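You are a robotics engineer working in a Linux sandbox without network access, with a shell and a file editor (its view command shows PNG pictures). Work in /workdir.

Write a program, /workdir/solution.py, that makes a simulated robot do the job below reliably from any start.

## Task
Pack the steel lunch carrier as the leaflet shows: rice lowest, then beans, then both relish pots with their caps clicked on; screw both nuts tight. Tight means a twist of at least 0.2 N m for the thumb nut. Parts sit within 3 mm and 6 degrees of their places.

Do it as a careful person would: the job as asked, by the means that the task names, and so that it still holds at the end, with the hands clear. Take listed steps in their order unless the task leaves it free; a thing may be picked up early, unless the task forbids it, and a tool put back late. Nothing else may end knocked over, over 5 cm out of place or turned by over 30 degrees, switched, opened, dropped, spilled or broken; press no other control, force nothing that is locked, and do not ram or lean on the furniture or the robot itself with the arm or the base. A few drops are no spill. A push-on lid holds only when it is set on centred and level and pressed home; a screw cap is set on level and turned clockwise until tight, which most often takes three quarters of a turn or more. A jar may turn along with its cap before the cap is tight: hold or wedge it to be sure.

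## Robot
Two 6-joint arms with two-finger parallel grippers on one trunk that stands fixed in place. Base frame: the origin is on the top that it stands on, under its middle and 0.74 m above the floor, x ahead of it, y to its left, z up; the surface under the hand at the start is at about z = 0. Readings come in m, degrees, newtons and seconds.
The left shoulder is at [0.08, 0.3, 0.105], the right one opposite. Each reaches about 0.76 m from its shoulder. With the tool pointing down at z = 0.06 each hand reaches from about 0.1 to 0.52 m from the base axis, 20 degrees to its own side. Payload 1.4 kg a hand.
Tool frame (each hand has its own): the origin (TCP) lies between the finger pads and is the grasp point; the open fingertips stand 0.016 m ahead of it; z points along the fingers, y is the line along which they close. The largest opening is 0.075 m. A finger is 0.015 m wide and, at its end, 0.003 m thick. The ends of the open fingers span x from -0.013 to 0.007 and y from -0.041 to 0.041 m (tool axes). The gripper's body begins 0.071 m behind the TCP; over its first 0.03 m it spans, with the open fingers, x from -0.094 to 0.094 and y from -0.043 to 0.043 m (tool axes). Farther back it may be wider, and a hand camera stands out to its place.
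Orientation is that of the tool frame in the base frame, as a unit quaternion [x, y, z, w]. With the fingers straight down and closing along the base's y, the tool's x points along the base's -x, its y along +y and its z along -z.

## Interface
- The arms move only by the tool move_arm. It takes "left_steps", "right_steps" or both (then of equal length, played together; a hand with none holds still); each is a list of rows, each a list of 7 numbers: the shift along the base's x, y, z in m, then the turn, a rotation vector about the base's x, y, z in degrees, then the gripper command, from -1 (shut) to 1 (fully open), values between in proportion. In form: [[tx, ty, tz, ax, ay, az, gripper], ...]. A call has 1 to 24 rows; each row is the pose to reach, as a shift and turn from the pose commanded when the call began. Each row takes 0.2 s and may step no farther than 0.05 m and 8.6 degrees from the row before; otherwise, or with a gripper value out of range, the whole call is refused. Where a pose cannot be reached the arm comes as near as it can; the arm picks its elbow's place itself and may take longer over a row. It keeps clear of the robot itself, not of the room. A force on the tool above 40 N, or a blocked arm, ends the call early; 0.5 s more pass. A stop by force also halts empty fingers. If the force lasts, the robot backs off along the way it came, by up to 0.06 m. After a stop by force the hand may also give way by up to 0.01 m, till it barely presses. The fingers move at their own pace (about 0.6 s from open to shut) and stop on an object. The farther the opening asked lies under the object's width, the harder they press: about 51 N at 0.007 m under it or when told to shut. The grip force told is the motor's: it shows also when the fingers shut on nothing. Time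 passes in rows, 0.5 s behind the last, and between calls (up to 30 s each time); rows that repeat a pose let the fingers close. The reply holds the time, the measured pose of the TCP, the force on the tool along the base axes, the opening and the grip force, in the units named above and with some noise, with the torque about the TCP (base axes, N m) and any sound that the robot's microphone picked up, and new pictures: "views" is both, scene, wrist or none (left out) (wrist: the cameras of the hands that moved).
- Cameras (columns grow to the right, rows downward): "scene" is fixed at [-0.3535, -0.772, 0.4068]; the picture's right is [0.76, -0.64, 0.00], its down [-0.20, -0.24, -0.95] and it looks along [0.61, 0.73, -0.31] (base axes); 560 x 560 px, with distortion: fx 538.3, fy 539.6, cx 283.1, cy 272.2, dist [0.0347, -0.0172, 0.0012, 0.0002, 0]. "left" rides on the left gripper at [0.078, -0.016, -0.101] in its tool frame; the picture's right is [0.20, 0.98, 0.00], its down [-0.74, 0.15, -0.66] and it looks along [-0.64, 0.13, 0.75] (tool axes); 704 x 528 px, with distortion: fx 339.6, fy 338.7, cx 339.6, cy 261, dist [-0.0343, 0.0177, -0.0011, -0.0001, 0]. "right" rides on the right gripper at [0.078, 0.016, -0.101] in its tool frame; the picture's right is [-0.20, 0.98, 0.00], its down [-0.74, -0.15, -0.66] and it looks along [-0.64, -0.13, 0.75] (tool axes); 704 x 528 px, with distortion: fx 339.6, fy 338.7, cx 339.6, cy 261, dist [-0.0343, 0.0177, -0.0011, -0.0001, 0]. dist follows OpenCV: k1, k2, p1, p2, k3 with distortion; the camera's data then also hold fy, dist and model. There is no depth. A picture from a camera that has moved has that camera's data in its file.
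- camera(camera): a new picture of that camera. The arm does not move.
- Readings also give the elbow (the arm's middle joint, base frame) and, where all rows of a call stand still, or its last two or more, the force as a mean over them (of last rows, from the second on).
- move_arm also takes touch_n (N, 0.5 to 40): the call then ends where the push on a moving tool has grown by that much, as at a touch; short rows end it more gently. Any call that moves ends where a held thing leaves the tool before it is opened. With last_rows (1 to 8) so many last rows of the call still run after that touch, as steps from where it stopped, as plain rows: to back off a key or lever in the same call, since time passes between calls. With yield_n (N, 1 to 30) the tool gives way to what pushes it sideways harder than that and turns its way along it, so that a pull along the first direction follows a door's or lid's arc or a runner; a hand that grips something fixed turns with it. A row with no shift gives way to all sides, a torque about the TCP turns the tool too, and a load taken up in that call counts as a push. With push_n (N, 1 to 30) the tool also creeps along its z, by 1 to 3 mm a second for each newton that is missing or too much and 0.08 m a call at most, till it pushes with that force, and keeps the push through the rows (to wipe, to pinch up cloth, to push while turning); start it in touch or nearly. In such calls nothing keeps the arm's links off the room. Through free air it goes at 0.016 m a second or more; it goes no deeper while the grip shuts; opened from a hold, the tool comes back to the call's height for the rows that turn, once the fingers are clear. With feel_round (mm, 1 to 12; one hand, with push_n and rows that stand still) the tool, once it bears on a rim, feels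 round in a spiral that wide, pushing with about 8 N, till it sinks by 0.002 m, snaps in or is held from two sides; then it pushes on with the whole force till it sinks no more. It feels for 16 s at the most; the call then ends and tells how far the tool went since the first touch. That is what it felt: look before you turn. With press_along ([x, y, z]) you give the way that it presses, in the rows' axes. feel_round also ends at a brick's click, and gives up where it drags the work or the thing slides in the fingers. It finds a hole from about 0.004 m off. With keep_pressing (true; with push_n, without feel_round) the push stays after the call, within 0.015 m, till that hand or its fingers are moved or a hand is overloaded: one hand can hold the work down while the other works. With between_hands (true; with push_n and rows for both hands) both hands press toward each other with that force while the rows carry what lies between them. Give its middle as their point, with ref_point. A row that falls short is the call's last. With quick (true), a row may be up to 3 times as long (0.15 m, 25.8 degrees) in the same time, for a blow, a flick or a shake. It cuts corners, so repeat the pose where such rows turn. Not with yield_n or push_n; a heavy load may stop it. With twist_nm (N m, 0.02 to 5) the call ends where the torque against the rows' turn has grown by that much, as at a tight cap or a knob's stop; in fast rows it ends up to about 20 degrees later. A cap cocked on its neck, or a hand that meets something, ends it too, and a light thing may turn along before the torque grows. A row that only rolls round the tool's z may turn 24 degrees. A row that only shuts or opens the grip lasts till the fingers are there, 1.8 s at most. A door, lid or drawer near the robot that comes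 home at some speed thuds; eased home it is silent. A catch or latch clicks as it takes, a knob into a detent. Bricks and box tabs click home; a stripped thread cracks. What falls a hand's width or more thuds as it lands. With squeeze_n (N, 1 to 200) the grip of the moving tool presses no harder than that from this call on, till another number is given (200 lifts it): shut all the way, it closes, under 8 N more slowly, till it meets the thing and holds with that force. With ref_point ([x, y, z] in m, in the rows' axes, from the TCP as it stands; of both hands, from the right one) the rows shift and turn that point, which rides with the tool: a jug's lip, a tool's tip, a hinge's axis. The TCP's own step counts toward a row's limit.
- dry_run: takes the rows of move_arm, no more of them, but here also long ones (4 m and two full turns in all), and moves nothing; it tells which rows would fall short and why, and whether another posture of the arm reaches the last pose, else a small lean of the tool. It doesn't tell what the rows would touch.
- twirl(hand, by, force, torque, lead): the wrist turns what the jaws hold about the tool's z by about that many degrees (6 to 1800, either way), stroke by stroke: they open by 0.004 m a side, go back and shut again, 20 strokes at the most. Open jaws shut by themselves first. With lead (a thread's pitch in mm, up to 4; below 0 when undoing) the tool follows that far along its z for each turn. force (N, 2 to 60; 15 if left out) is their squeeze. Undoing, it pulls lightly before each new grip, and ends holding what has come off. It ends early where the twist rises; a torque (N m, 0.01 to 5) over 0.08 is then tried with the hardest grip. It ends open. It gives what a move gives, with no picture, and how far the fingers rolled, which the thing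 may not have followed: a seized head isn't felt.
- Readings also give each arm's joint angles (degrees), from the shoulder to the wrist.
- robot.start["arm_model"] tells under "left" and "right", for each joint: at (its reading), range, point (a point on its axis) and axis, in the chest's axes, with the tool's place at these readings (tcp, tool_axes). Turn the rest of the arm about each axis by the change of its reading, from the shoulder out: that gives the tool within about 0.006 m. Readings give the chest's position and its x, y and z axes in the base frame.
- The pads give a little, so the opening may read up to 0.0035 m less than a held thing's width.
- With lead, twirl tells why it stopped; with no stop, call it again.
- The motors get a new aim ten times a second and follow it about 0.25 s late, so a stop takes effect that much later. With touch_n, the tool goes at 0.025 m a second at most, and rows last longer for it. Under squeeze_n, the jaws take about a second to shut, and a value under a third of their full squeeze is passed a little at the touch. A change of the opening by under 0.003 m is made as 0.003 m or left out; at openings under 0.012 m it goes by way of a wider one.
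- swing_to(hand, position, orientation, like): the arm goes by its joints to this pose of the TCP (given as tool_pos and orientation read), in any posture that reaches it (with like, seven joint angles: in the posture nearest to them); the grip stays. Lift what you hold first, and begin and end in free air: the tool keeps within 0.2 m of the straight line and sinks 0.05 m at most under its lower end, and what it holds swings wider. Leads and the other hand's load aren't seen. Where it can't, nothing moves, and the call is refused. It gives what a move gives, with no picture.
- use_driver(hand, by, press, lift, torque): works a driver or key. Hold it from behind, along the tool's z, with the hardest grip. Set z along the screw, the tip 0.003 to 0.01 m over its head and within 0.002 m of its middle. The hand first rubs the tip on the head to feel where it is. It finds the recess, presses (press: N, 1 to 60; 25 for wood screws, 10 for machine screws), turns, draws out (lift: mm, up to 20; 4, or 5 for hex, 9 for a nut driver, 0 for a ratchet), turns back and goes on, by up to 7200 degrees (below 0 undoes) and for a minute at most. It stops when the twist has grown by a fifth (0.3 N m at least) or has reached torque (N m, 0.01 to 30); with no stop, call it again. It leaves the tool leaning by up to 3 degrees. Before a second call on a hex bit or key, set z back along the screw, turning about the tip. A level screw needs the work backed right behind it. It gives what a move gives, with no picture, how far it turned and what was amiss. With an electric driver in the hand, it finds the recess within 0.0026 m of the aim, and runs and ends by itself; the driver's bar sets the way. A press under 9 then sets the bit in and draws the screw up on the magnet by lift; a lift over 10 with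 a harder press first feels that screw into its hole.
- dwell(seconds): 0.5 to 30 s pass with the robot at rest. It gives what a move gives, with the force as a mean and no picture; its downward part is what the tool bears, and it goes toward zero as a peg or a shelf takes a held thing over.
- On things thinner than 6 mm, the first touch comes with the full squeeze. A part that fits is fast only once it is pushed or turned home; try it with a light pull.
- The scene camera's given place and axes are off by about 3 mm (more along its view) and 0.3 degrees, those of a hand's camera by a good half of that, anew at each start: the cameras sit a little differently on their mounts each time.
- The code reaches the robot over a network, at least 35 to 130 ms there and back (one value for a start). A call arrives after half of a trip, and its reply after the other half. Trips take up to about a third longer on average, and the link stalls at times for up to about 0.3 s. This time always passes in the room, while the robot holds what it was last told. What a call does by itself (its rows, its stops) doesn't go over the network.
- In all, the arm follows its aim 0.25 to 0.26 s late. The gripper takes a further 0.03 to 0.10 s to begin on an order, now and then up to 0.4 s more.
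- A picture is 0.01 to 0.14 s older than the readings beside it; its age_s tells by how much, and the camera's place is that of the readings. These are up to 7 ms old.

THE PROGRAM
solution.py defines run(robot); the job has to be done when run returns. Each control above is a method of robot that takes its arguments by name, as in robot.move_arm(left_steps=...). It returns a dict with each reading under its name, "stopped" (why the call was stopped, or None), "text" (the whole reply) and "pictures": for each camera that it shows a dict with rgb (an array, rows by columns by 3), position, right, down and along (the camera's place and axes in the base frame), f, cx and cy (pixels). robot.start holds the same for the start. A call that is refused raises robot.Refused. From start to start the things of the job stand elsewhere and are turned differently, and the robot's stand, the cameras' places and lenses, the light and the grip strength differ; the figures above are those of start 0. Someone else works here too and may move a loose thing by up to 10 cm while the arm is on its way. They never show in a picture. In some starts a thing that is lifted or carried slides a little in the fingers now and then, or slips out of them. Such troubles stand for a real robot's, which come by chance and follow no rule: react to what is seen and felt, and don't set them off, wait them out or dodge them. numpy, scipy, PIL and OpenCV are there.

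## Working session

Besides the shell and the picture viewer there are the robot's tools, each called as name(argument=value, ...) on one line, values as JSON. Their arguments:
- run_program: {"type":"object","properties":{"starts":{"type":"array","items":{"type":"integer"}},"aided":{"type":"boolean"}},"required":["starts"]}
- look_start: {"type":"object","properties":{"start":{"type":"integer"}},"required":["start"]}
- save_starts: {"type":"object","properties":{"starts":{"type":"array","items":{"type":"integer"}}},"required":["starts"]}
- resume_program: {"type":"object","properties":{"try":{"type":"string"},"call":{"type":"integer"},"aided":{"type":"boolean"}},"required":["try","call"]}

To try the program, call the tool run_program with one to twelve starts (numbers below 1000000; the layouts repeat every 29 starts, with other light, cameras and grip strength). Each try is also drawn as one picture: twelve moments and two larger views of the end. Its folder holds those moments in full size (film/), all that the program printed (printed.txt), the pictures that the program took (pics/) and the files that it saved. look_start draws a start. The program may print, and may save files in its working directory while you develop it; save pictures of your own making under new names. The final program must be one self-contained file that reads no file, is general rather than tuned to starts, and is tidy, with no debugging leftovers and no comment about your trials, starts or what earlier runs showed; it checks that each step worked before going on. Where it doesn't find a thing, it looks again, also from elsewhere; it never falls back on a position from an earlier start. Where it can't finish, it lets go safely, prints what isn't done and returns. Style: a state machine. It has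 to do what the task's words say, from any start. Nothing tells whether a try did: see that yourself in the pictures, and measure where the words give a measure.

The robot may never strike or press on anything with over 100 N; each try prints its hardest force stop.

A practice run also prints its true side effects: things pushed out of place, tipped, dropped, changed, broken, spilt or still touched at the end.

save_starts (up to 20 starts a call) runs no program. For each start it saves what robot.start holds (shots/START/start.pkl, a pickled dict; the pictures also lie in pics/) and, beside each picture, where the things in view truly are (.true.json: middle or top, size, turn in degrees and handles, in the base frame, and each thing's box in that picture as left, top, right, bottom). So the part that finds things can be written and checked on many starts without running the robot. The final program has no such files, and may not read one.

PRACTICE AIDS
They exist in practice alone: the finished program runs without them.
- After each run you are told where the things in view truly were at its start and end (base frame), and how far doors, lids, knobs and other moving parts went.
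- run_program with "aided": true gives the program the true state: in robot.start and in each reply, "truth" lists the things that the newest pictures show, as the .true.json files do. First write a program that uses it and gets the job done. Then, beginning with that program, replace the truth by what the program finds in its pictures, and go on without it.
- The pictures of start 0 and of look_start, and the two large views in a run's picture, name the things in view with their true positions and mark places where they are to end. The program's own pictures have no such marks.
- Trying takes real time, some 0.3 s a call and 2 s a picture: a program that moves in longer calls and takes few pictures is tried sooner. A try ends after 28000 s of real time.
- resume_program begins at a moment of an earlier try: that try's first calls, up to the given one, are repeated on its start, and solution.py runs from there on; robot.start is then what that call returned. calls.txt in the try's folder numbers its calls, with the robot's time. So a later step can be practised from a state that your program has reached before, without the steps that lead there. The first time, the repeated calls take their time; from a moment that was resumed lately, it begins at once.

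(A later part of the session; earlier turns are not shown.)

```bash
cd /workdir; ls; ls dev dev/src; wc -l dev/src/*.py; cat dev/build.sh; cat dev/last.sh; cat dev/rec.py; cat dev/x10.py; cat dev/off.py
```

```text
__pycache__
dev
pics
runs
shots
solution.py
start0
dev:
ba1.py
ba2.py
build.sh
em.py
hull.py
kin.py
last.sh
lib0.py
mont.py
off.py
poses_006_start1.pkl
poses_006_start9.pkl
rec.py
sfm.py
shapefit.py
src
t_survey.py
v0.py
v1.py
v2.py
x1.py
x10.py
x2.py
x3.py
x4.py
x5.py
x6.py
x7.py
x8.py
x9.py

dev/src:
a_geometry.py
b_shapes.py
c_vision.py
d_arm.py
e_survey.py
f_world.py
g_grips.py
h_hands.py
i_packer.py
  196 dev/src/a_geometry.py
  194 dev/src/b_shapes.py
  241 dev/src/c_vision.py
  193 dev/src/d_arm.py
   72 dev/src/e_survey.py
  102 dev/src/f_world.py
   95 dev/src/g_grips.py
  161 dev/src/h_hands.py
  213 dev/src/i_packer.py
 1467 total
#!/bin/bash
# build.sh [dev files...]: solution.py from the sources, then any dev files
cd /workdir/dev; cat src/*.py "$@" > ../solution.py; python3 -m py_compile ../solution.py && wc -l ../solution.py
#!/bin/bash
# last.sh [lines] : the newest run's log
cd /workdir; d=$(ls -d runs/* | tail -1); echo $d; tail -n ${1:-200} $d/log.txt | sed 's/  */ /g; s/\[ /[/g; s/np.float64//g; s/array//g; s/-0\. /0 /g' | cut -c1-${2:-240}


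# ---- dev recorder
import pickle, time, os, sys
np.set_printoptions(precision=2,suppress=True,linewidth=220)
D6=vec(1,1,1,1/DEG,1/DEG,1/DEG)
FH=open('log.txt','w')
def say(*a): print(*[round(float(x),2) if isinstance(x,(float,np.floating)) else x for x in a],file=FH,flush=True)
def strip(d):
    d=dict(d); d['pictures']={k:{a:b for a,b in p.items() if a!='rgb'} for k,p in d.get('pictures',{}).items()}; return d
class Rec:
    def __init__(s,robot):
        s.r=robot; s.start=robot.start; s.Refused=robot.Refused; s.n=0; s.f=open('rec.pkl','wb'); pickle.dump(('start',{},strip(robot.start)),s.f); s.t0=time.time(); s.truth={}; s.last=robot.start; s.note(robot.start)
    def note(s,d):
        if d.get('truth'): s.truth=d['truth']
    def __getattr__(s,name):
        if name.startswith('__'): raise AttributeError(name)
        def call(**kw):
            s.n+=1
            d=getattr(s.r,name)(**kw); pickle.dump((name,kw,strip(d)),s.f); s.f.flush(); s.note(d); s.last=d
            extra={k:v for k,v in d.items() if k not in ('text','pictures','truth','time_s','stopped','taken') and 'joints allow' not in k and not k.startswith(('left_','right_','chest'))}
            if extra or d.get('stopped'): say('  #',s.n,name,d.get('stopped'),extra)
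            return d
        return call
def cal(a): return a.side,a.chain.calibration[:6]/DEG,a.chain.calibration[6:9]
import copyreg, io
class _P(pickle.Pickler):
    def persistent_id(s,o):
        if isinstance(o,Rec): return 'robot'
        if isinstance(o,Part): return 'part:'+o.name
        if isinstance(o,np.ndarray) and o.ndim>=2 and o.shape[0]==528: return 'none'
        if isinstance(o,type) and o.__name__ in globals() and globals()[o.__name__] is o and o.__module__==Rec.__module__: return 'cls:'+o.__name__
def dump(obj,r,name):
    with open(f'state_{name}.pkl','wb') as f: _P(f).dump((obj,r.n))
    say('== state',name,'at call',r.n)
def load(r,run,name):
    import glob
    class U(pickle.Unpickler):
        def persistent_load(s,k):
            if k=='robot': return r
            if k=='none': return None
            if k.startswith('cls:'): return globals()[k[4:]]
            return next((p for p in globals().values() if isinstance(p,Part) and p.name==k[5:]),None)
    obj,r.n=U(open(glob.glob(f'/workdir/runs/{run}*/state_{name}.pkl')[0],'rb')).load(); return obj
def drawn(v,things,name,sc=1.5):
    im=cv2.resize((255*np.clip(v.image[:,:,::-1]*.8,0,1)**.75).astype(np.uint8),None,fx=sc,fy=sc,interpolation=cv2.INTER_CUBIC)
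    for t in things:
        P,off,n,w=v.measure(t.outline,t.pose,3)
        for u,o,ww in zip(v.project(P),off,w): cv2.circle(im,tuple(((u+.5)*sc*16-8).astype(int)),16,(0,255,0) if ww>.5 and abs(o)<.7 else (0,255,255) if ww>.3 and abs(o)<1.5 else (255,0,255),-1,cv2.LINE_AA,4)
    cv2.imwrite(name+'.jpg',im[::-1,::-1].copy(),[1,92])
def force(a): return vec(*a.reply[a.side+'_contact_force'])
def tru(r,name): return [(t['centre'],t['yaw'],t['tilt'],t['foot_top_z']) for t in r.truth if name in t['name']]
def checkpoint(W): dump(W,W.arm.robot,'s%d'%sum(s.done for s in W.steps))
def chance(view,thing):
    def sup(T):
        _,o,_,w=view.measure(thing.outline,T,3); return (w*(abs(o)<1)).sum()/max(len(o),1),len(o)
    a,n=sup(thing.pose); return 'n=%d on=%.2f off=%.2f'%(n,a,np.mean([sup(shifted(thing.pose,d))[0] for d in ((6,0,0),(-6,0,0),(0,6,0),(0,-6,0))]))
KEYS={'lid':'lid','relish pot':'relish pot','cap':'cap','thumb nut':'nut','carrying bar':'bar','spoon':'spoon','fork':'fork'}
def truth(W,thing):
    tr=W.arm.robot.truth; fr=[t for t in tr if 'frame' in t['name']]
    if fr: W.__dict__['_fr']=upright(vec(*fr[0]['centre'][:2],0)*1000,fr[0]['yaw'])@pose((0,-14.1,0))
    if '_fr' not in W.__dict__: return ''
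    rel=place(inverse(W.frame.pose),thing.at); k=KEYS.get(thing.part.name,thing.part.name)
    c=[(place(inverse(W._fr),vec(*t['centre'][:2],t['foot_top_z'][0])*1000),t) for t in tr if t['name'].endswith(k) or k in t['name'] and k!='relish pot']
    if not c: return ''
    p,t=min(c,key=lambda x:norm(x[0]-rel)); return 'TRUE',p.round(1),round(wrap(t['yaw']-yaw_of(W._fr),thing.part.period or 360)),t['tilt']
def revive(r,run,name):
    W=load(r,run,name)
    for t in W.things: t.outline=t.part.outline
    new=leaflet()
    for a,b in zip(new,W.steps): a.thing,a.done=b.thing,b.done
    W.steps=new; return W
def run(robot):
    r=Rec(robot); W=load(r,'024','c2'); W.__class__=Packer
    for t in W.things: t.outline=t.part.outline
    W.steps=leaflet(); W.arm=W.left; W.troubles=0; W.floors={a:cv2.convexHull(np.array([t.expected[:2,3] for t in W.things if t not in W.packed and t.at[1]*sg>0],np.float32)) for a,sg in ((W.left,1),(W.right,-1))}
    for s,t in zip(W.steps,W.packed[1:]): s.thing=t; s.done=True; say(s.name,t.part.name,t.at)
    W.run(W.next_step)
exec(open('/workdir/dev/v2.py').read())
for _f in sorted(glob.glob('/workdir/dev/src/[d-z]*.py')): exec(compile(open(_f).read(),_f,'exec'))
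class Fake:
    start=pickle.load(open('/workdir/shots/0/start.pkl','rb'))
L,R=Arm(Fake,'left'),Arm(Fake,'right')
def rebuild(run):
    """views of a run with chains re-calibrated from the pickled state"""
    R_=loadrec(run); st=withrgb(R_[0][2]); C={k:mkchain(st,k) for k in NOM}; return R_,C,recviews(R_,C)
def state(run,name):
    class U(pickle.Unpickler):
        def persistent_load(s,k):
            if k.startswith('cls:'): return globals()[k[4:]]
            return next((p for p in globals().values() if isinstance(p,Part) and p.name==k[5:]),None) if k.startswith('part') else None
    return U(open(glob.glob(f'/workdir/runs/{run}*/state_{name}.pkl')[0],'rb')).load()[0]
```

```bash
cd /workdir/dev; cat src/a_geometry.py src/b_shapes.py
```

```text
import copy
import functools
import itertools
from dataclasses import dataclass

import cv2
import numpy as np
from scipy.spatial import ConvexHull
from scipy.spatial.transform import Rotation

DEG = np.pi / 180
X, Y, Z = np.eye(3)


# ---------------------------------------------------------------- rigid motions

def vec(*values):
    return np.array(values, float)


def norm(v):
    return np.linalg.norm(v, axis=-1)


def unit(v):
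    return v / (norm(v)[..., None] + 1e-12)


def wrap(angle, period=360.0):
    return (angle + period / 2) % period - period / 2


def rotation(rotvec):
    return cv2.Rodrigues(np.asarray(rotvec, float))[0]


def rotvec(matrix):
    skew = vec(matrix[2, 1] - matrix[1, 2], matrix[0, 2] - matrix[2, 0], matrix[1, 0] - matrix[0, 1]) / 2
    angle = np.arctan2(norm(skew), (np.trace(matrix) - 1) / 2)
    return unit(skew) * angle if angle < 3 else cv2.Rodrigues(np.ascontiguousarray(matrix))[0].ravel()


def pose(position=(0, 0, 0), axes=np.eye(3)):
    T = np.eye(4)
    T[:3, :3], T[:3, 3] = axes, position
    return T


def tidy_pose(position, axes):
    u, _, vt = np.linalg.svd(np.array(axes, float))
    return pose(position, u @ vt)


def upright(position, yaw=0.0):
    return pose(position, rotation(Z * yaw * DEG))


def inverse(T):
    return pose(-T[:3, 3] @ T[:3, :3], T[:3, :3].T)


def place(T, points):
    return np.asarray(points) @ T[:3, :3].T + T[:3, 3]


def shifted(T, shift):
    return pose(T[:3, 3] + shift, T[:3, :3])


def raised(T, height):
    return shifted(T, Z * height)


def nudged(T, twist):
    """T shifted by twist[:3] and turned about its own origin by twist[3:], along the outer axes."""
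    return pose(T[:3, 3] + twist[:3], rotation(twist[3:]) @ T[:3, :3])


def between(A, B):
    """The twist that nudges A onto B."""
    return np.r_[B[:3, 3] - A[:3, 3], rotvec(B[:3, :3] @ A[:3, :3].T)]


def turned_about(point, rotvec_):
    R = rotation(rotvec_)
    return pose(point - R @ point, R)


def yaw_of(T):
    return np.arctan2(T[1, 0], T[0, 0]) / DEG


def tilt_of(T):
    return np.arccos(np.clip(T[2, 2], -1, 1)) / DEG


def heading(v):
    return np.arctan2(v[1], v[0]) / DEG


def picture_pose(picture):
    return tidy_pose(vec(*picture["position"]) * 1000, np.transpose([picture[axis] for axis in ("right", "down", "along")]))


def read_pose(reply, side):
    return pose(vec(*reply[side + "_tool_pos"]) * 1000, Rotation.from_quat(reply[side + "_orientation"]).as_matrix())


def hand_pose(position, yaw=0.0, pitch=0.0):
    """Fingers down, the camera looking toward yaw; pitch swings the fingers that way too."""
    return pose(position, rotation(Z * yaw * DEG) @ rotation(Y * (180 - pitch) * DEG))


# ---------------------------------------------------------------- arm kinematics

class Chain:
    """One arm's joints, and the calibration that turns motor readings into true poses.

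    The calibration holds six joint offsets, a shift and a turn of the arm's foot,
    and a shift and a turn of the camera on its mount.
    """

    SPREAD = np.r_[vec(.7, .5, .5, 6, 3, 3) * DEG, 25, 12, 12, vec(.3, .3, .1) * DEG, .5, .5, .5, vec(.2, .2, .2) * DEG]
    FOOT_PITCH = -0.55 * DEG

    def __init__(self, start, side):
        model = start["arm_model"][side]
        self.real = [i for i, (low, high) in enumerate(model["range"]) if high > low]
        chest = vec(*start["chest position"])
        self.at = np.array(model["at"])[self.real] * DEG
        self.low, self.high = np.array(model["range"])[self.real].T * DEG
        self.points = (np.array(model["point"])[self.real] + chest) * 1000
        self.axes = unit(np.array(model["axis"])[self.real])
        self.tool = tidy_pose((chest + model["tcp"]) * 1000, np.transpose(model["tool_axes"]))
        self.foot = self.points[0] * vec(1, 1, 0)
        self.mount = inverse(self.tool) @ picture_pose(start["pictures"][side])
        self.calibration = np.zeros(18)

    @staticmethod
    def bend(q):
        """How the joints give under the arm's own weight."""
        return vec(0, 0.3 * np.sin(q[1]), 0.55, 1.25 * np.sin(q[1:4].sum()), 0.95 * np.cos(q[4]), 0) * DEG

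    def forward(self, q, true=True):
        """The tool's pose, with the joints' axes and a point on each."""
        T = np.eye(4)
        if true:
            q = q + self.bend(q) + self.calibration[:6]
            T = shifted(turned_about(self.foot, self.calibration[9:12] + Y * self.FOOT_PITCH), self.calibration[6:9])
        axes, points = self.axes.copy(), self.points.copy()
        for i in range(6):
            axes[i], points[i] = T[:3, :3] @ axes[i], place(T, points[i])
            T = T @ turned_about(self.points[i], self.axes[i] * (q[i] - self.at[i]))
        return T @ self.tool, axes, points

    def tool_pose(self, q, true=True):
        return self.forward(q, true)[0]

    @staticmethod
    def jacobian(point, axes, points):
        return np.r_[np.cross(axes, point - points).T, axes.T]

    def solve(self, goal, q, true=True):
        """Joint angles for a tool pose, heedless of the limits; None where it is out of reach."""
        weight = vec(1, 1, 1, 200, 200, 200)
        for _ in range(30):
            T, axes, points = self.forward(q, true)
            error = between(T, goal) * weight
            if norm(error) < 0.01:
                return q
            J = self.jacobian(T[:3, 3], axes, points) * weight[:, None]
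            step = np.linalg.solve(J.T @ J + np.eye(6), J.T @ error)
            q = q + step / max(1, np.abs(step).max() / 0.5)
        return None

    def margin(self, q):
        """Degrees left to the nearest joint limit."""
        return -np.inf if q is None else min((q - self.low).min(), (self.high - q).min()) / DEG

    @property
    def camera_on_tool(self):
        return nudged(self.mount, self.calibration[12:])

    def camera_pose(self, q):
        return self.tool_pose(q) @ self.camera_on_tool

    def camera_jacobian(self, q):
        """How the calibration nudges the camera."""
        T, axes, points = self.forward(q)
        eye = place(T, self.mount[:3, 3])
        J = np.zeros((6, 18))
        J[:, :6] = self.jacobian(eye, axes, points)
        J[:3, 6:9] = np.eye(3)
        J[:, 9:12] = self.jacobian(eye, np.eye(3), self.foot)
        J[:3, 12:15] = J[3:, 15:] = T[:3, :3]
        return J


# ---------------------------------------------------------------- outlines
# An outline has a row for each sample: point, tangent, the way it faces, tone and tube radius.
# The inside lies left of the tangent; the tone is the colour step from outside to inside.

ANY = vec(0, 0, 0)
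BRIGHT = unit(vec(1, 1, 1))
STEEL = unit(vec(1, 0, 0.6))
WHITE = unit(vec(0.5, 0.3, 1))
ORANGE = unit(vec(1, 0, -1))
RED = unit(vec(0.6, -1, -0.4))
BLUE = unit(vec(-1, -0.2, 0.7))
BLACK = unit(vec(0, -1, -0.3))
NEAR, FAR = (1, 0), (-1, 0)


def samples(points, tangents, tone, swell=0.0, facing=ANY):
    columns = [np.broadcast_to(column, (len(points), 3)) for column in (points, tangents, facing, tone)]
    return np.column_stack(columns + [np.full(len(points), float(swell))])


def ring(radius, z, tone, count, facing=(0, 0), x=0.0, y=0.0, swell=0.0, arc=(0, 360)):
    """A level circle, seen where the way given by facing (outward, upward) points toward the eye."""
    angles = (arc[0] + (np.arange(count) + 0.5) / count * (arc[1] - arc[0])) * DEG
    out = np.c_[np.cos(angles), np.sin(angles), np.zeros(count)]
    return samples(vec(x, y, z) + radius * out, np.cross(Z, out), tone, swell, facing[0] * out + facing[1] * Z)


def line(a, b, tone, count, swell=0.0, facing=ANY):
    a, b = vec(*a), vec(*b)
    return samples(a + (b - a) * (np.arange(count)[:, None] + 0.5) / count, unit(b - a), tone, swell, facing)


def shaft(a, b, radius, tone, count):
    return np.vstack([line(a, b, tone, count, radius), line(b, a, tone, count, radius)])


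def join(*outlines):
    return np.vstack(outlines)


def oval(half_width, half_height, z, count):
    """An upright ellipse in the plane of x and z."""
    cos, sin = (f((np.arange(count) + 0.5) / count * 2 * np.pi)[:, None] for f in (np.cos, np.sin))
    return samples(X * half_width * cos + Z * (z + half_height * sin), unit(Z * half_height * cos - X * half_width * sin), ANY)


def moved(outline, T):
    return np.c_[place(T, outline[:, :3]), outline[:, 3:6] @ T[:3, :3].T, outline[:, 6:9] @ T[:3, :3].T, outline[:, 9:]]


def drum(radius, bottom, top, tone, count, x=0.0, y=0.0):
    """The silhouette of an upright cylinder, seen from above."""
    return join(ring(radius, bottom, tone, count, NEAR, x, y), ring(radius, top, tone, count, FAR, x, y),
                shaft((x, y, bottom), (x, y, top), radius, tone, int(count * (top - bottom) / (6 * radius)) + 1))


def plate(half_length, half_width, corner, middle, tone, spacing):
    """The top edge of a flat plate with round corners."""
    pieces = []
    for quarter, (along, across) in enumerate([(half_length, half_width), (half_width, half_length)] * 2):
        side = line((corner - along, -across, 0), (along - corner, -across, 0), tone, round(2 * along / spacing))
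        bend = ring(corner, 0, tone, round(1.6 * corner / spacing), x=along - corner, y=corner - across, arc=(-90, 0))
        points, tangents = (join(side, bend)[:, i:i + 3] @ rotation(Z * quarter * np.pi / 2).T for i in (0, 3))
        pieces.append(samples(points + middle, tangents, tone))
    return join(*pieces)


# ---------------------------------------------------------------- the parts
# Each stands on its origin; x runs along its ears, rods, holes or flat side.

@dataclass(eq=False)
class Part:
    """A kind of thing. Its round body hides what lies behind; after a turn by period it looks the same.

    The foot holds outlines that show only while it is lifted; unseen holds beads that have no outline.
    """

    name: str
    outline: np.ndarray
    radius: float = 0.0
    height: float = 0.0
    period: float = 0.0
    hollow: bool = False
    least: float = 0.55
    foot: tuple = ()
    unseen: tuple = ()

    def beads(self):
        """Small balls along its edges, as rows of middle and radius."""
        beads = np.vstack([np.c_[self.outline[:, :3], np.abs(self.outline[:, 12])], *self.unseen])
        return beads[beads[:, 3] < 10]

    def planes(self):
        """Planes that enclose it."""
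        normals = unit(np.vstack([ring(1, 0, ANY, 24, arc=(-7.5, 352.5))[:, :3], Z, -Z]))
        reach = (self.outline[:, :3] @ normals.T + np.abs(self.outline[:, 12:])).max(0)
        return np.c_[normals, -np.r_[reach[:-1], 0]]


SIDES = (-1, 1)
ROD_X, ROD_TOP = 64.0, 168.0
PLATE_TOP = 6.0
SOCKET_X, SOCKET_Y, SOCKET_TOP = 30.0, 71.8, 45.4
RIM_RADIUS, RIM_TOP = 49.1, 45.3
EAR_BOTTOM = 27.0
SEAT_X, SEAT_TOP = 22.5, 3.0
TIER, LID_SEAT, CAP_SEAT, BAR_SEAT, NUT_SEAT = 48.0, 35.0, 17.6, 150.0, 155.0
BOARD_TOP = 8.0


RIM = join(ring(RIM_RADIUS, 44.5, STEEL, 80, swell=1.2), ring(RIM_RADIUS, 44.5, -WHITE, 80, swell=-1.2))
EARS = join(*[join(ring(7.8, 38.9, ANY, 20, FAR, side * ROD_X, arc=(-50 - 90 * side, 230 - 90 * side)),
                   ring(7.8, EAR_BOTTOM, ANY, 20, NEAR, side * ROD_X, arc=(-50 - 90 * side, 230 - 90 * side)),
                   ring(3.72, 38.9, -BRIGHT, 18, x=side * ROD_X)) for side in SIDES])


def tin_part(name, band):
    outline = join(ring(49.33, 44.5, ANY, 80, (-1, 0.1), swell=0.87), ring(48.1, 44.9, ANY, 80, (1, -0.1)), EARS,
                   ring(50.15, 6.9, band, 40, (1, -0.15)), ring(50.15, 18.8, -band, 40, (1, -0.15)),
                   ring(47.7, 2.2, ANY, 40, (1, -0.3), swell=2.5), shaft((0, 0, 20), (0, 0, 42), 50, ANY, 5))
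    return Part(name, outline, 47.3, 44.5, 180, hollow=True, least=0.5)


def cutlery_part(name, tone, head):
    neck = [line((side * 3.2, 0, 80), (side * 3.2, 0, 95), ANY, 5) for side in SIDES]
    return Part(name, join(shaft((0, 0, 32), (0, 0, 74), 4.8, tone, 14), ring(4.3, 78, tone, 8, FAR), *neck, head), period=180,
                foot=(shaft((0, 0, 5), (0, 0, 32), 4.8, tone, 9), ring(1.5, 3.3, tone, 14, (1, 0), swell=3.3)))


RICE = tin_part("rice tin", unit(vec(1, 0.3, -1)))
BEANS = tin_part("bean tin", RED)
RELISH = tin_part("relish tin", unit(vec(-0.3, -1, 0.7)))
TINS = (RICE, BEANS, RELISH)
LID = Part("lid", join(ring(52.13, 11.9, STEEL, 80), ring(44.4, 11.9, ANY, 60), drum(8.9, 0.8, 10.4, -BRIGHT, 20)),
           51.3, 11.3, hollow=True)
POT = Part("relish pot", join(ring(13.8, 24.5, RED, 36), ring(19, 0, WHITE, 36, NEAR), shaft((0, 0, 0), (0, 0, 17), 19, WHITE, 5),
                              ring(19, 17.6, WHITE, 36, (1, 0.4)), ring(16.3, 23.4, WHITE, 36, (-1, -0.4))), 15, 22)
CAP = Part("cap", drum(18.9, 0, 8.7, ORANGE, 44), 18, 8)
NUT = Part("thumb nut", join(drum(12.7, 0, 16, BLACK, 36), ring(2.9, 16, -BRIGHT, 14)), 11, 15, least=0.4)
BAR = Part("carrying bar", join(plate(75, 10.1, 0, (0, 0, 5.1), STEEL, 5.3), shaft((-18, 0, 39.4), (18, 0, 39.4), 6.6, BLACK, 8),
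                                *[ring(3.58, 5.1, -STEEL, 14, x=side * ROD_X) for side in SIDES]), period=180,
           unseen=[(side * 24, 0, z, 4) for side in SIDES for z in range(8, 40, 4)])
SPOON = cutlery_part("spoon", RED, oval(15.1, 20.9, 117.6, 32))
FORK = cutlery_part("fork", BLUE, join(line((-10, 0, 108.4), (10, 0, 108.4), ANY, 6), *[
    join(line((side * 11.3, 0, 99), (side * 11.3, 0, 137), ANY, 10), line((side * 4, 0, 98.3), (side * 10, 0, 98.3), ANY, 3))
    for side in SIDES]))
FRAME = Part("frame", join(plate(80, 70.5, 20.7, (0, 14.1, 5.1), ANY, 6.1), *[
    join(drum(8.06, 5.1, SOCKET_TOP, tone, 16, side * SOCKET_X, SOCKET_Y),
         ring(5.16, SOCKET_TOP, -BRIGHT, 14, x=side * SOCKET_X, y=SOCKET_Y),
         shaft((side * ROD_X, 0, 6), (side * ROD_X, 0, 126), 2.95, ANY, 20),
         shaft((side * ROD_X, 0, 126), (side * ROD_X, 0, 155), 2.95, ANY, 12),
         shaft((side * ROD_X, 0, 157), (side * ROD_X, 0, ROD_TOP - 1), 2.8, ANY, 4))
    for side, tone in zip(SIDES, (RED, BLUE))]), period=360)


# ---------------------------------------------------------------- the hand

def box(xs, ys, zs):
    return np.array(list(itertools.product(xs, ys, zs)), float)


def hand_bodies(width):
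    """Corners of the convex pieces of the hand that its own camera sees."""
    bodies = [box((-98, 6), (-49, 49), (-100, -69)), box((-98, 14), (-26, 26), (-100, -68))]
    levels = [box((back, 7.5), (0, thick), (z,)) for z, back, thick in
              ((15, -7, 2), (-14, -35, 6.5), (-33, -59, 15.5), (-48, -96, 24), (-70, -98, 25))]
    for side, piece in itertools.product(SIDES, zip(levels, levels[1:])):
        bodies.append((np.vstack(piece) + Y * width / 2) * vec(1, side, 1))
    return bodies


@functools.cache
def hand_hulls(width, camera_y):
    """The bounding planes of all pieces of the hand, its wrist and its camera."""
    mount = [box((-76, -12), (-32, 32), (-190, -100)), box((64, 92), (camera_y - 14, camera_y + 14), (-117, -86)),
             np.vstack([box((-14,), (-10, 10), (-126, -104)), box((66,), (camera_y - 9, camera_y + 9), (-120, -100))])]
    return [np.unique(ConvexHull(corners).equations.round(4), axis=0) for corners in hand_bodies(width) + mount]


def finger_outline(width, camera_side):
    pieces = []
    for side in SIDES:
        edges = [((6.4, 7.0, -9.1), (6.2, 3.0, 13.9), 10), ((6.5, 20.9, -44.1), (6.4, 8.0, -13.1), 20),
                 ((-11.4, -0.2, 7.9), (-47.7, 2.1, -32.1), 22), ((4.4, 0.9, 17.3), (4.4, 0.3, 17.3), 3),
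                 ((4.4, 26.5, -57.1), (4.4, 26.4, -52.1), 6) if side == camera_side else
                 ((5.4, 24.1, -65.1), (5.4, 24.0, -51.1), 12)]
        for a, b, count in edges:
            ends = [(vec(*end) + Y * width / 2) * vec(1, side, 1) for end in (a, b)]
            pieces.append(line(*ends[::side], -BRIGHT, count))
    return join(*pieces)
```

```bash
cd /workdir/dev; cat src/c_vision.py src/d_arm.py
```

```text
# ---------------------------------------------------------------- pictures

class View:
    """One picture of a hand camera, with the arm's joints when it was taken."""

    def __init__(self, picture, chain, q, width):
        rgb = picture["rgb"].astype(np.float32)
        self.image = cv2.GaussianBlur(rgb / max(np.percentile(rgb, 90), 30.0), (0, 0), 0.8).astype(np.float32)
        self.focal = vec(picture["f"], picture.get("fy", picture["f"]))
        self.middle = vec(picture["cx"], picture["cy"])
        self.dist = vec(*picture.get("dist", np.zeros(5)))
        self.chain, self.q, self.width = chain, q, width
        self.slack, self.anchor, self.spread = np.zeros(6), np.zeros(6), VIEW_SLACK
        self.blockers = []
        self.update()
        self.clear = np.zeros(rgb.shape[:2], np.uint8)
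        self.clear[5:-5, 5:-5] = 1

    def update(self):
        self.pose = nudged(self.chain.camera_pose(self.q), self.slack)
        self.eye = self.pose[:3, 3]

    @property
    def tool(self):
        return self.pose @ inverse(self.chain.camera_on_tool)

    def project(self, points):
        local = (points - self.eye) @ self.pose[:3, :3]
        depth = np.maximum(local[..., 2], 1.0)
        x, y = local[..., 0] / depth, local[..., 1] / depth
        k1, k2, p1, p2, _ = self.dist
        r2 = np.minimum(x * x + y * y, 4.0)
        gain = 1 + r2 * (k1 + r2 * k2)
        return np.stack([x * gain + 2 * p1 * x * y + p2 * (r2 + 2 * x * x),
                         y * gain + 2 * p2 * x * y + p1 * (r2 + 2 * y * y)], -1) * self.focal + self.middle

    def hide(self, corners, margin=5):
        """Disregard what lies behind the convex body with these corners."""
        hull = cv2.convexHull(np.clip(self.project(corners), -5000, 5000).astype(np.int32))
        cv2.fillConvexPoly(self.clear, hull, 0)
        cv2.polylines(self.clear, [hull], True, 0, 2 * margin)

    def hide_hand(self):
        for corners in hand_bodies(self.width):
            self.hide(place(self.tool, corners))
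        return self

    def lookup(self, table, pixels):
        rows, columns = self.clear.shape
        return table[np.clip(pixels[..., 1] + 0.5, 0, rows - 1).astype(int),
                     np.clip(pixels[..., 0] + 0.5, 0, columns - 1).astype(int)]

    def unblocked(self, points):
        hidden = np.zeros(len(points), bool)
        for thing in self.blockers:
            if thing.part.radius:
                hidden |= thing.hides(self.eye, points)
        return ~hidden

    def trace(self, outline, T, shifts=0.0):
        """An outline's points at pose T, their pixels, the outward normals there, and which are in sight."""
        points = place(T, outline[:, 0:3]) + shifts
        ray = points - self.eye
        outward = np.cross(ray, outline[:, 3:6] @ T[:3, :3].T)
        gap, swell = norm(outward), outline[:, 12]
        bulge = swell / np.sqrt(np.maximum(1 - (swell / (gap + 1e-9)) ** 2, 0.1))
        outward = unit(outward)
        points = points + outward * bulge[..., None]
        pixels = self.project(points)
        along = unit(self.project(points + outline[:, 3:6] @ T[:3, :3].T * 0.1) - pixels)
        normals = along[..., ::-1] * vec(-1, 1)
        facing = outline[:, 6:9] @ T[:3, :3].T
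        seen = (self.lookup(self.clear, pixels) > 0) & ((facing * ray).sum(-1) <= -swell * norm(facing))
        return points, pixels, normals, seen & (gap > 0.15 * norm(ray))

    def measure(self, outline, T, reach):
        """Seek each edge within reach pixels: the points, how far outward the edges lie, their normals and weights."""
        points, pixels, normals, seen = self.trace(outline, T)
        seen &= self.unblocked(points)
        points, pixels, normals, tone = points[seen], pixels[seen], normals[seen], outline[seen, 9:12]
        if not len(points):
            return points, np.zeros(0), normals, np.zeros(0)
        steps = np.arange(-reach - 1.5, reach + 1.6, 0.5)
        profile = 0
        for aside in (-1.2, 0, 1.2):
            where = (pixels + aside * normals[:, ::-1] * vec(1, -1))[:, None] + normals[:, None] * steps[:, None]
            profile = profile + cv2.remap(self.image, where.astype(np.float32), None, cv2.INTER_LINEAR,
                                          borderMode=cv2.BORDER_REPLICATE) / 3
        steps, strength = steps[2:-2], toned(profile[:, :-4] - profile[:, 4:], tone[:, None])
        left, middle, right = strength[:, :-2], strength[:, 1:-1], strength[:, 2:]
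        merit = middle * (middle > left) * (middle >= right) * np.exp(-(steps[1:-1] / reach) ** 2)
        best = (np.arange(len(points)), merit.argmax(1))
        left, middle, right = left[best], middle[best], right[best]
        offsets = steps[1:-1][best[1]] + np.clip((right - left) / (4 * np.maximum(2 * middle - left - right, 1e-6)), -1, 1)
        return points, offsets, normals, np.clip((middle - 0.02) / 0.06, 0, 1) * (merit[best] > 0)


def toned(difference, tone):
    """How well a colour step from outside to inside agrees with a tone; without a tone any step counts."""
    return np.where(norm(tone) > 0, (difference * tone).sum(-1), norm(difference))


# ---------------------------------------------------------------- finding and fitting things

def leeway(aside, up, tilt, turn):
    return vec(aside, aside, up, tilt * DEG, tilt * DEG, turn * DEG)


STANDING = leeway(100, 0.3, 0.1, 10)
VIEW_SLACK = leeway(0.25, 0.25, 0.08, 0.08)


class Thing:
    """A part at a pose; spread tells how far a fit may take it from the pose it is expected at."""

    def __init__(self, part, T, spread=STANDING):
        self.part, self.outline = part, part.outline
        self.expect(T, spread)

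    def expect(self, T, spread):
        self.pose, self.expected, self.spread = T, T, spread

    @property
    def at(self):
        return self.pose[:3, 3]

    def hides(self, eye, points):
        """Which points its round body keeps from the eye; into a hollow one the eye sees from above."""
        radius, height = self.part.radius, self.part.height
        eye, points = (place(inverse(self.pose), p) for p in (eye, points))
        rays = points - eye
        top, bottom = ((z - eye[2]) / (rays[:, 2] + 1e-9) for z in (height, 0))
        enters, leaves = np.clip(np.sort([top, bottom], axis=0), 0, 1)
        nearest = np.clip(-rays[:, :2] @ eye[:2] / (norm(rays[:, :2]) ** 2 + 1e-9), enters, leaves)
        through = (leaves > enters) & (norm(eye[:2] + nearest[:, None] * rays[:, :2]) < radius)
        inside = (norm(points[:, :2]) < 0.9 * radius) & (points[:, 2] > 0) & (norm(eye[:2] + top[:, None] * rays[:, :2]) < radius)
        return through & ~(inside & self.part.hollow)


def match(views, outline, T, shifts, blur):
    """For each shift of pose T: how much of the outline shows within blur mm in the pictures, from -1 to 1."""
    total = count = 0
    for view in views:
        points, pixels, normals, seen = view.trace(outline, T, shifts[:, None])
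        across = normals * (blur * view.focal[0] / norm(points - view.eye))[..., None]
        inside, outside = (view.lookup(view.image, pixels + side * across) for side in SIDES)
        step = toned(inside - outside, outline[:, 9:12]) / (0.05 + 0.03 * (inside + outside).sum(-1))
        total, count = total + (np.clip(step, -1, 1) * seen).sum(1), count + seen.sum(1)
    return total / np.maximum(count, 0.5 * len(outline))


def search(views, outline, around, reach, pitch, yaws=(0,), apart=20, most=1):
    """The best poses, level with the pose around and within reach of it, each with its match."""
    xs, ys = (np.arange(-(r // pitch), r // pitch + 1) * pitch for r in np.broadcast_to(reach, 2))
    shifts = np.array([(x, y, 0.0) for x in xs for y in ys])
    poses = [nudged(around, vec(0, 0, 0, 0, 0, yaw * DEG)) for yaw in yaws]
    blocks = np.array_split(shifts, 1 + len(shifts) * len(outline) // 100000)
    scores = np.array([np.concatenate([match(views, outline, T, block, 0.7 * pitch) for block in blocks]) for T in poses])
    found = []
    while len(found) < most and scores.max() > 0:
        turn, shift = np.unravel_index(scores.argmax(), scores.shape)
        found.append((shifted(poses[turn], shifts[shift]), scores[turn, shift]))
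        scores[:, norm(shifts - shifts[shift]) < apart] = 0
    return found


def edge_terms(view, thing, reach):
    """Edge offsets in pixels, their weights, and how nudging the thing and the camera moves the outline."""
    points, offsets, normals, weights = view.measure(thing.outline, thing.pose, reach)
    pixels = view.project(points)
    slope = np.stack([((view.project(points + 0.1 * axis) - pixels) * normals).sum(-1) for axis in np.eye(3)], -1) / 0.1
    return offsets, weights, np.c_[slope, np.cross(points - thing.at, slope), -slope, -np.cross(points - view.eye, slope)]


def adjust(sightings, reaches=(6, 4, 3, 2, 2), chains=()):
    """Fit the things of all (view, thing) pairs to their edges, and with them these arms' calibration."""
    views = list(dict.fromkeys(view for view, _ in sightings))
    things = list(dict.fromkeys(thing for _, thing in sightings))
    owners = views + things + list(chains)
    spreads = [owner.spread for owner in views + things] + [chain.SPREAD for chain in chains]
    ends = np.cumsum([len(spread) for spread in spreads])
    slots = {owner: np.arange(end - len(spread), end) for owner, spread, end in zip(owners, spreads, ends)}
    stiffness = np.concatenate(spreads) ** -2.0
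    for reach in reaches:
        strain = np.concatenate([view.slack - view.anchor for view in views] + [between(t.expected, t.pose) for t in things]
                                + [chain.calibration for chain in chains])
        mounts = {view: view.chain.camera_jacobian(view.q) for view in views if view.chain in chains}
        terms = []
        for view, thing in sightings:
            offsets, weights, J = edge_terms(view, thing, reach)
            index = np.r_[slots[thing], slots[view]]
            if view in mounts:
                J, index = np.c_[J, J[:, 6:] @ mounts[view]], np.r_[index, slots[view.chain]]
            terms.append((offsets, weights, J, index))
        step = np.zeros(len(strain))
        for scale in reach * vec(1, 0.5, 0.25, 0.2):
            H, g = np.diag(stiffness), -stiffness * strain
            for offsets, weights, J, index in terms:
                weighted = J.T * weights / (1 + ((offsets - J @ step[index]) / scale) ** 2) ** 2
                H[np.ix_(index, index)] += weighted @ J
                g[index] += weighted @ offsets
            step = np.linalg.solve(H, g)
        for chain in chains:
            chain.calibration = chain.calibration + step[slots[chain]]
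        for thing in things:
            thing.pose = nudged(thing.pose, step[slots[thing]])
        for view in views:
            view.slack = view.slack + step[slots[view]]
            view.update()


def fit(views, thing, reaches=(6, 4, 3, 2, 2)):
    adjust([(view, thing) for view in views], reaches)
    return support(views, thing)


def support(views, thing):
    """The share of a thing's outline in sight that lies on edges."""
    hits = [weights * (np.abs(offsets) < 1) for _, offsets, _, weights in
            (view.measure(thing.outline, thing.pose, 3) for view in views)]
    return sum(map(np.sum, hits)) / max(sum(map(len, hits)), 0.3 * len(thing.outline))


def find_mount(view):
    """Set a chain's camera mount from where the open fingers show in its picture."""
    chain = view.chain
    outline = finger_outline(view.width, np.sign(chain.mount[1, 3]))
    fingers = Thing(Part("fingers", outline), view.tool, leeway(3, 3, 0.25, 0.25))
    if fit([view], fingers, (16, 12, 8, 5, 3, 2)) > 0.5:
        chain.mount = inverse(fingers.pose) @ view.pose
    view.slack = np.zeros(6)
    view.update()


def fit_alone(view, thing, reaches):
    """Fit a thing to a view whose own pose is settled."""
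    settled = copy.copy(view)
    settled.anchor, settled.spread = view.slack, VIEW_SLACK / 100
    return fit([settled], thing, reaches)


# ---------------------------------------------------------------- moving an arm

class Trouble(Exception):
    """A step did not work."""


class Arm:
    """Moves a hand through true poses, making up for the joints' friction and give.

    The trim is what the last picture showed the calibration to be off by, there. The joints are
    springs, so the hand exerts a force (to bear a load or to press) by being aimed beside its pose.
    """

    DRAG = vec(0.16, 0.22, 0.17, 0.21, 0.18, 0.17) * DEG
    PLAY = vec(0.12, 0, 0, 0, 0, 0) * DEG
    STIFFNESS = vec(80, 80, 80, 10, 10, 10) * 1000
    RAMP = 1.2 * DEG
    OPEN = 75.0
    POST = np.array([(0, 0, z, 26) for z in range(0, 300, 20)])

    def __init__(self, robot, side):
        self.robot, self.side = robot, side
        self.chain = Chain(robot.start, side)
        self.q = self.chain.at
        self.read(robot.start)
        self.opening = self.OPEN
        self.sag, self.trim = np.zeros(6), np.eye(4)
        self.force, self.force_point = np.zeros(3), np.zeros(3)
        self.load, self.hold = None, np.eye(4)
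        self.take_stand()

    def read(self, reply):
        joints = vec(*reply[self.side + "_joint angles"])[self.chain.real] * DEG
        exact = self.chain.solve(read_pose(reply, self.side), joints, true=False)
        self.motors = joints if exact is None else exact
        self.q = np.clip(self.q, self.motors - self.PLAY, self.motors + self.PLAY)
        self.width = reply[self.side + "_width"] * 1000
        self.reply = reply

    def take_stand(self):
        self.command = self.chain.tool_pose(self.motors, true=False)
        self.aim, self.way, self.lean = self.q, np.zeros(6), np.zeros(6)

    @property
    def pose(self):
        return self.trim @ self.chain.tool_pose(self.q)

    def give(self, q):
        """How far the joints must be aimed beside q for the hand to exert its force."""
        T, axes, points = self.chain.forward(q)
        return self.force @ self.chain.jacobian(place(T, self.force_point), axes, points)[:3] / self.STIFFNESS

    def solve(self, T):
        """Joint angles for a pose, found from a posture that faces its wrist."""
        facing = heading(place(T, (-44, 0, -180)) - self.chain.foot)
        swing, roll = vec(facing, wrap(facing - heading(T[:3, 1]) + 90)) * np.sign(self.chain.axes[0, 2])
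        return self.chain.solve(T, vec(swing, 0, 80, 70, 90, roll) * DEG)

    def margin(self, *poses):
        return min(self.chain.margin(self.solve(T)) for T in poses)

    def leaned(self, T, margin=3.0):
        """The pose, with the fingers leaning outward as far as the joints need."""
        axis = unit(np.cross(T[:3, 3] - self.chain.foot, Z))
        leans = [nudged(T, np.r_[0, 0, 0, axis * lean * DEG]) for lean in range(0, 40, 2)]
        return next((lean for lean in leans if self.margin(lean) > margin), T)

    def plan(self, poses, q, step=30.0):
        """Joint angles along straight lines through the poses; None where one is out of reach."""
        path, start = [], self.chain.tool_pose(q)
        for goal in (inverse(self.trim) @ T for T in poses):
            twist = between(start, goal)
            count = int(max(norm(twist[:3]) / step, norm(twist[3:]) / (min(step, 24) / 4 * DEG))) + 1
            for i in range(1, count + 1):
                q = self.chain.solve(nudged(start, twist * i / count), q)
                if self.chain.margin(q) < 0.3:
                    return None
                path.append(q)
            start = goal
        return path

    def rows(self, twists):
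        return {self.side + "_steps": [[*map(float, np.r_[twist[:3] / 1000, twist[3:] / DEG]), 2 * self.opening / self.OPEN - 1]
                                       for twist in twists]}

    def send(self, twists, **options):
        self.read(self.robot.move_arm(**self.rows(twists), **options))

    def play(self, path, touching=False, **options):
        """Play joint angles as rows; tells whether they all ran. In touch with something the sag is not learnt."""
        self.way = self.way * touching
        for first in range(0, len(path), 24):
            twists, origin = [], self.command
            for q in path[first:first + 24]:
                self.way = np.clip(self.way + (q - self.aim) / (0.1 * DEG), -1, 1)
                change = self.give(q) - self.lean
                self.aim, self.lean = q, self.lean + change / max(1, np.abs(change).max() / self.RAMP)
                self.command = self.chain.tool_pose(q + self.sag + self.lean + (self.DRAG + self.PLAY) * self.way, true=False)
                twists.append(between(origin, self.command))
            self.send(twists, **options)
            if self.reply["stopped"] or any("out of reach" in key for key in self.reply):
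                self.take_stand()
                return False
        if not touching:
            error = self.aim - self.q
            self.sag = np.clip(self.sag + error * np.interp(np.abs(error) / DEG, (0.15, 0.6), (0.4, 0.9)), -2 * DEG, 2 * DEG)
            self.aim = self.q
        return True

    def move(self, *poses, step=30.0, touching=False, **options):
        path = self.plan(poses, self.aim, step)
        if path is None:
            raise Trouble(f"the {self.side} arm cannot reach there")
        return self.play(path + path[-1:], touching, **options)

    def miss(self, goal, points=((0, 0, 0),)):
        """How far these points of the tool are from where the goal has them."""
        return place(self.pose, points) - place(goal, points)

    def settle(self, goal, within=0.7, points=((0, 0, 0),), tries=6):
        for _ in range(tries):
            if norm(self.miss(goal, points) * vec(1, 1, 0.6)).max() < within:
                break
            self.move(goal, step=15)

    def press(self, force, point):
        """Stay where the hand is, and exert this force at a point of the tool."""
        self.force, self.force_point = force, point
        rows = int(np.abs(self.give(self.q) - self.lean).max() / self.RAMP) + 3
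        return self.play([self.q] * rows, touching=True)

    def relax(self):
        self.press(np.zeros(3), self.force_point)

    def grip(self, opening, **options):
        self.opening = opening
        self.send(np.zeros((2, 6)), **options)

    def look(self):
        self.read(self.robot.dwell(seconds=0.5))
        picture = self.robot.camera(camera=self.side)["pictures"][self.side]
        view = View(picture, self.chain, self.q, self.width).hide_hand()
        view.slack = between(view.pose, self.trim @ view.pose)
        view.update()
        return view

    def room(self, q):
        """The gap that the robot reckons between the hand and its own body."""
        T, _, joints = self.chain.forward(q)
        balls = np.array([(-36, 0, -128, 38), (77, 1.5 * self.chain.mount[1, 3], -99, 10)] + [
            (x, side * y, z, radius) for side in SIDES for x, y, z, radius in ((-10, 52, -59, 9), (-44, 36, -75, 21), (-3, 30, -11, 1))])
        body = np.vstack([np.c_[np.linspace(joints[1], joints[2], 12), [58] + 11 * [43]], np.r_[joints[0], 50], self.POST])
        return (norm(place(T, balls[:, :3])[:, None] - body[:, :3]) - balls[:, 3:] - body[:, 3]).min()

    def allows(self, *poses):
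        """Whether the robot itself would take the hand to these poses."""
        joints = [self.solve(T) for T in poses]
        if min(map(self.room, joints)) > 12:
            return True
        rows = self.rows(between(self.command, self.chain.tool_pose(q, true=False)) for q in joints)
        return "fall short" not in self.robot.dry_run(**rows)["text"]

    def clearance(self, T, opening, obstacles, hold=None):
        """The least gap between the obstacles and the hand at pose T, with its load if that is held at hold."""
        points = place(inverse(T), obstacles[:, :3])
        near = norm(points - vec(-10, 0, -50)) < 200
        bodies = [(points[near], planes) for planes in hand_hulls(round(opening), round(self.chain.mount[1, 3]))]
        if hold is not None:
            bodies.append((place(inverse(hold), points[near]), self.load.part.planes))
        return min(((inner @ planes[:, :3].T + planes[:, 3]).max(1) - obstacles[near, 3]).min(initial=50) for inner, planes in bodies)

    def travel(self, goal, obstacles, room=12.0):
        """Go to a pose by the lowest way that keeps clear of the obstacles."""
        self.trim = np.eye(4)
        if self.margin(goal) < 0.3:
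            raise Trouble(f"the {self.side} arm cannot reach there")

        def gaps(q):
            T = self.chain.tool_pose(q)
            return T, vec(self.clearance(T, max(self.width, self.opening), obstacles, self.hold if self.load else None), self.room(q))

        def free(T, gap):
            return (gap >= np.min([(room, 6)] + [least - 2 for end, least in ends if norm((T - end)[:2, 3]) < 25], 0)).all()

        ends = [gaps(self.q), gaps(self.solve(goal))]
        for height in range(0, 300, 20):
            stops = [self.leaned(raised(T, height - T[2, 3])) for T, _ in ends if T[2, 3] < height]
            way = self.plan(stops + [goal], self.aim, 12) if stops or not height else None
            if way and all(free(*gaps(q)) for q in way):
                return self.move(*stops, goal)
        raise Trouble(f"the {self.side} arm has no free way there")
```

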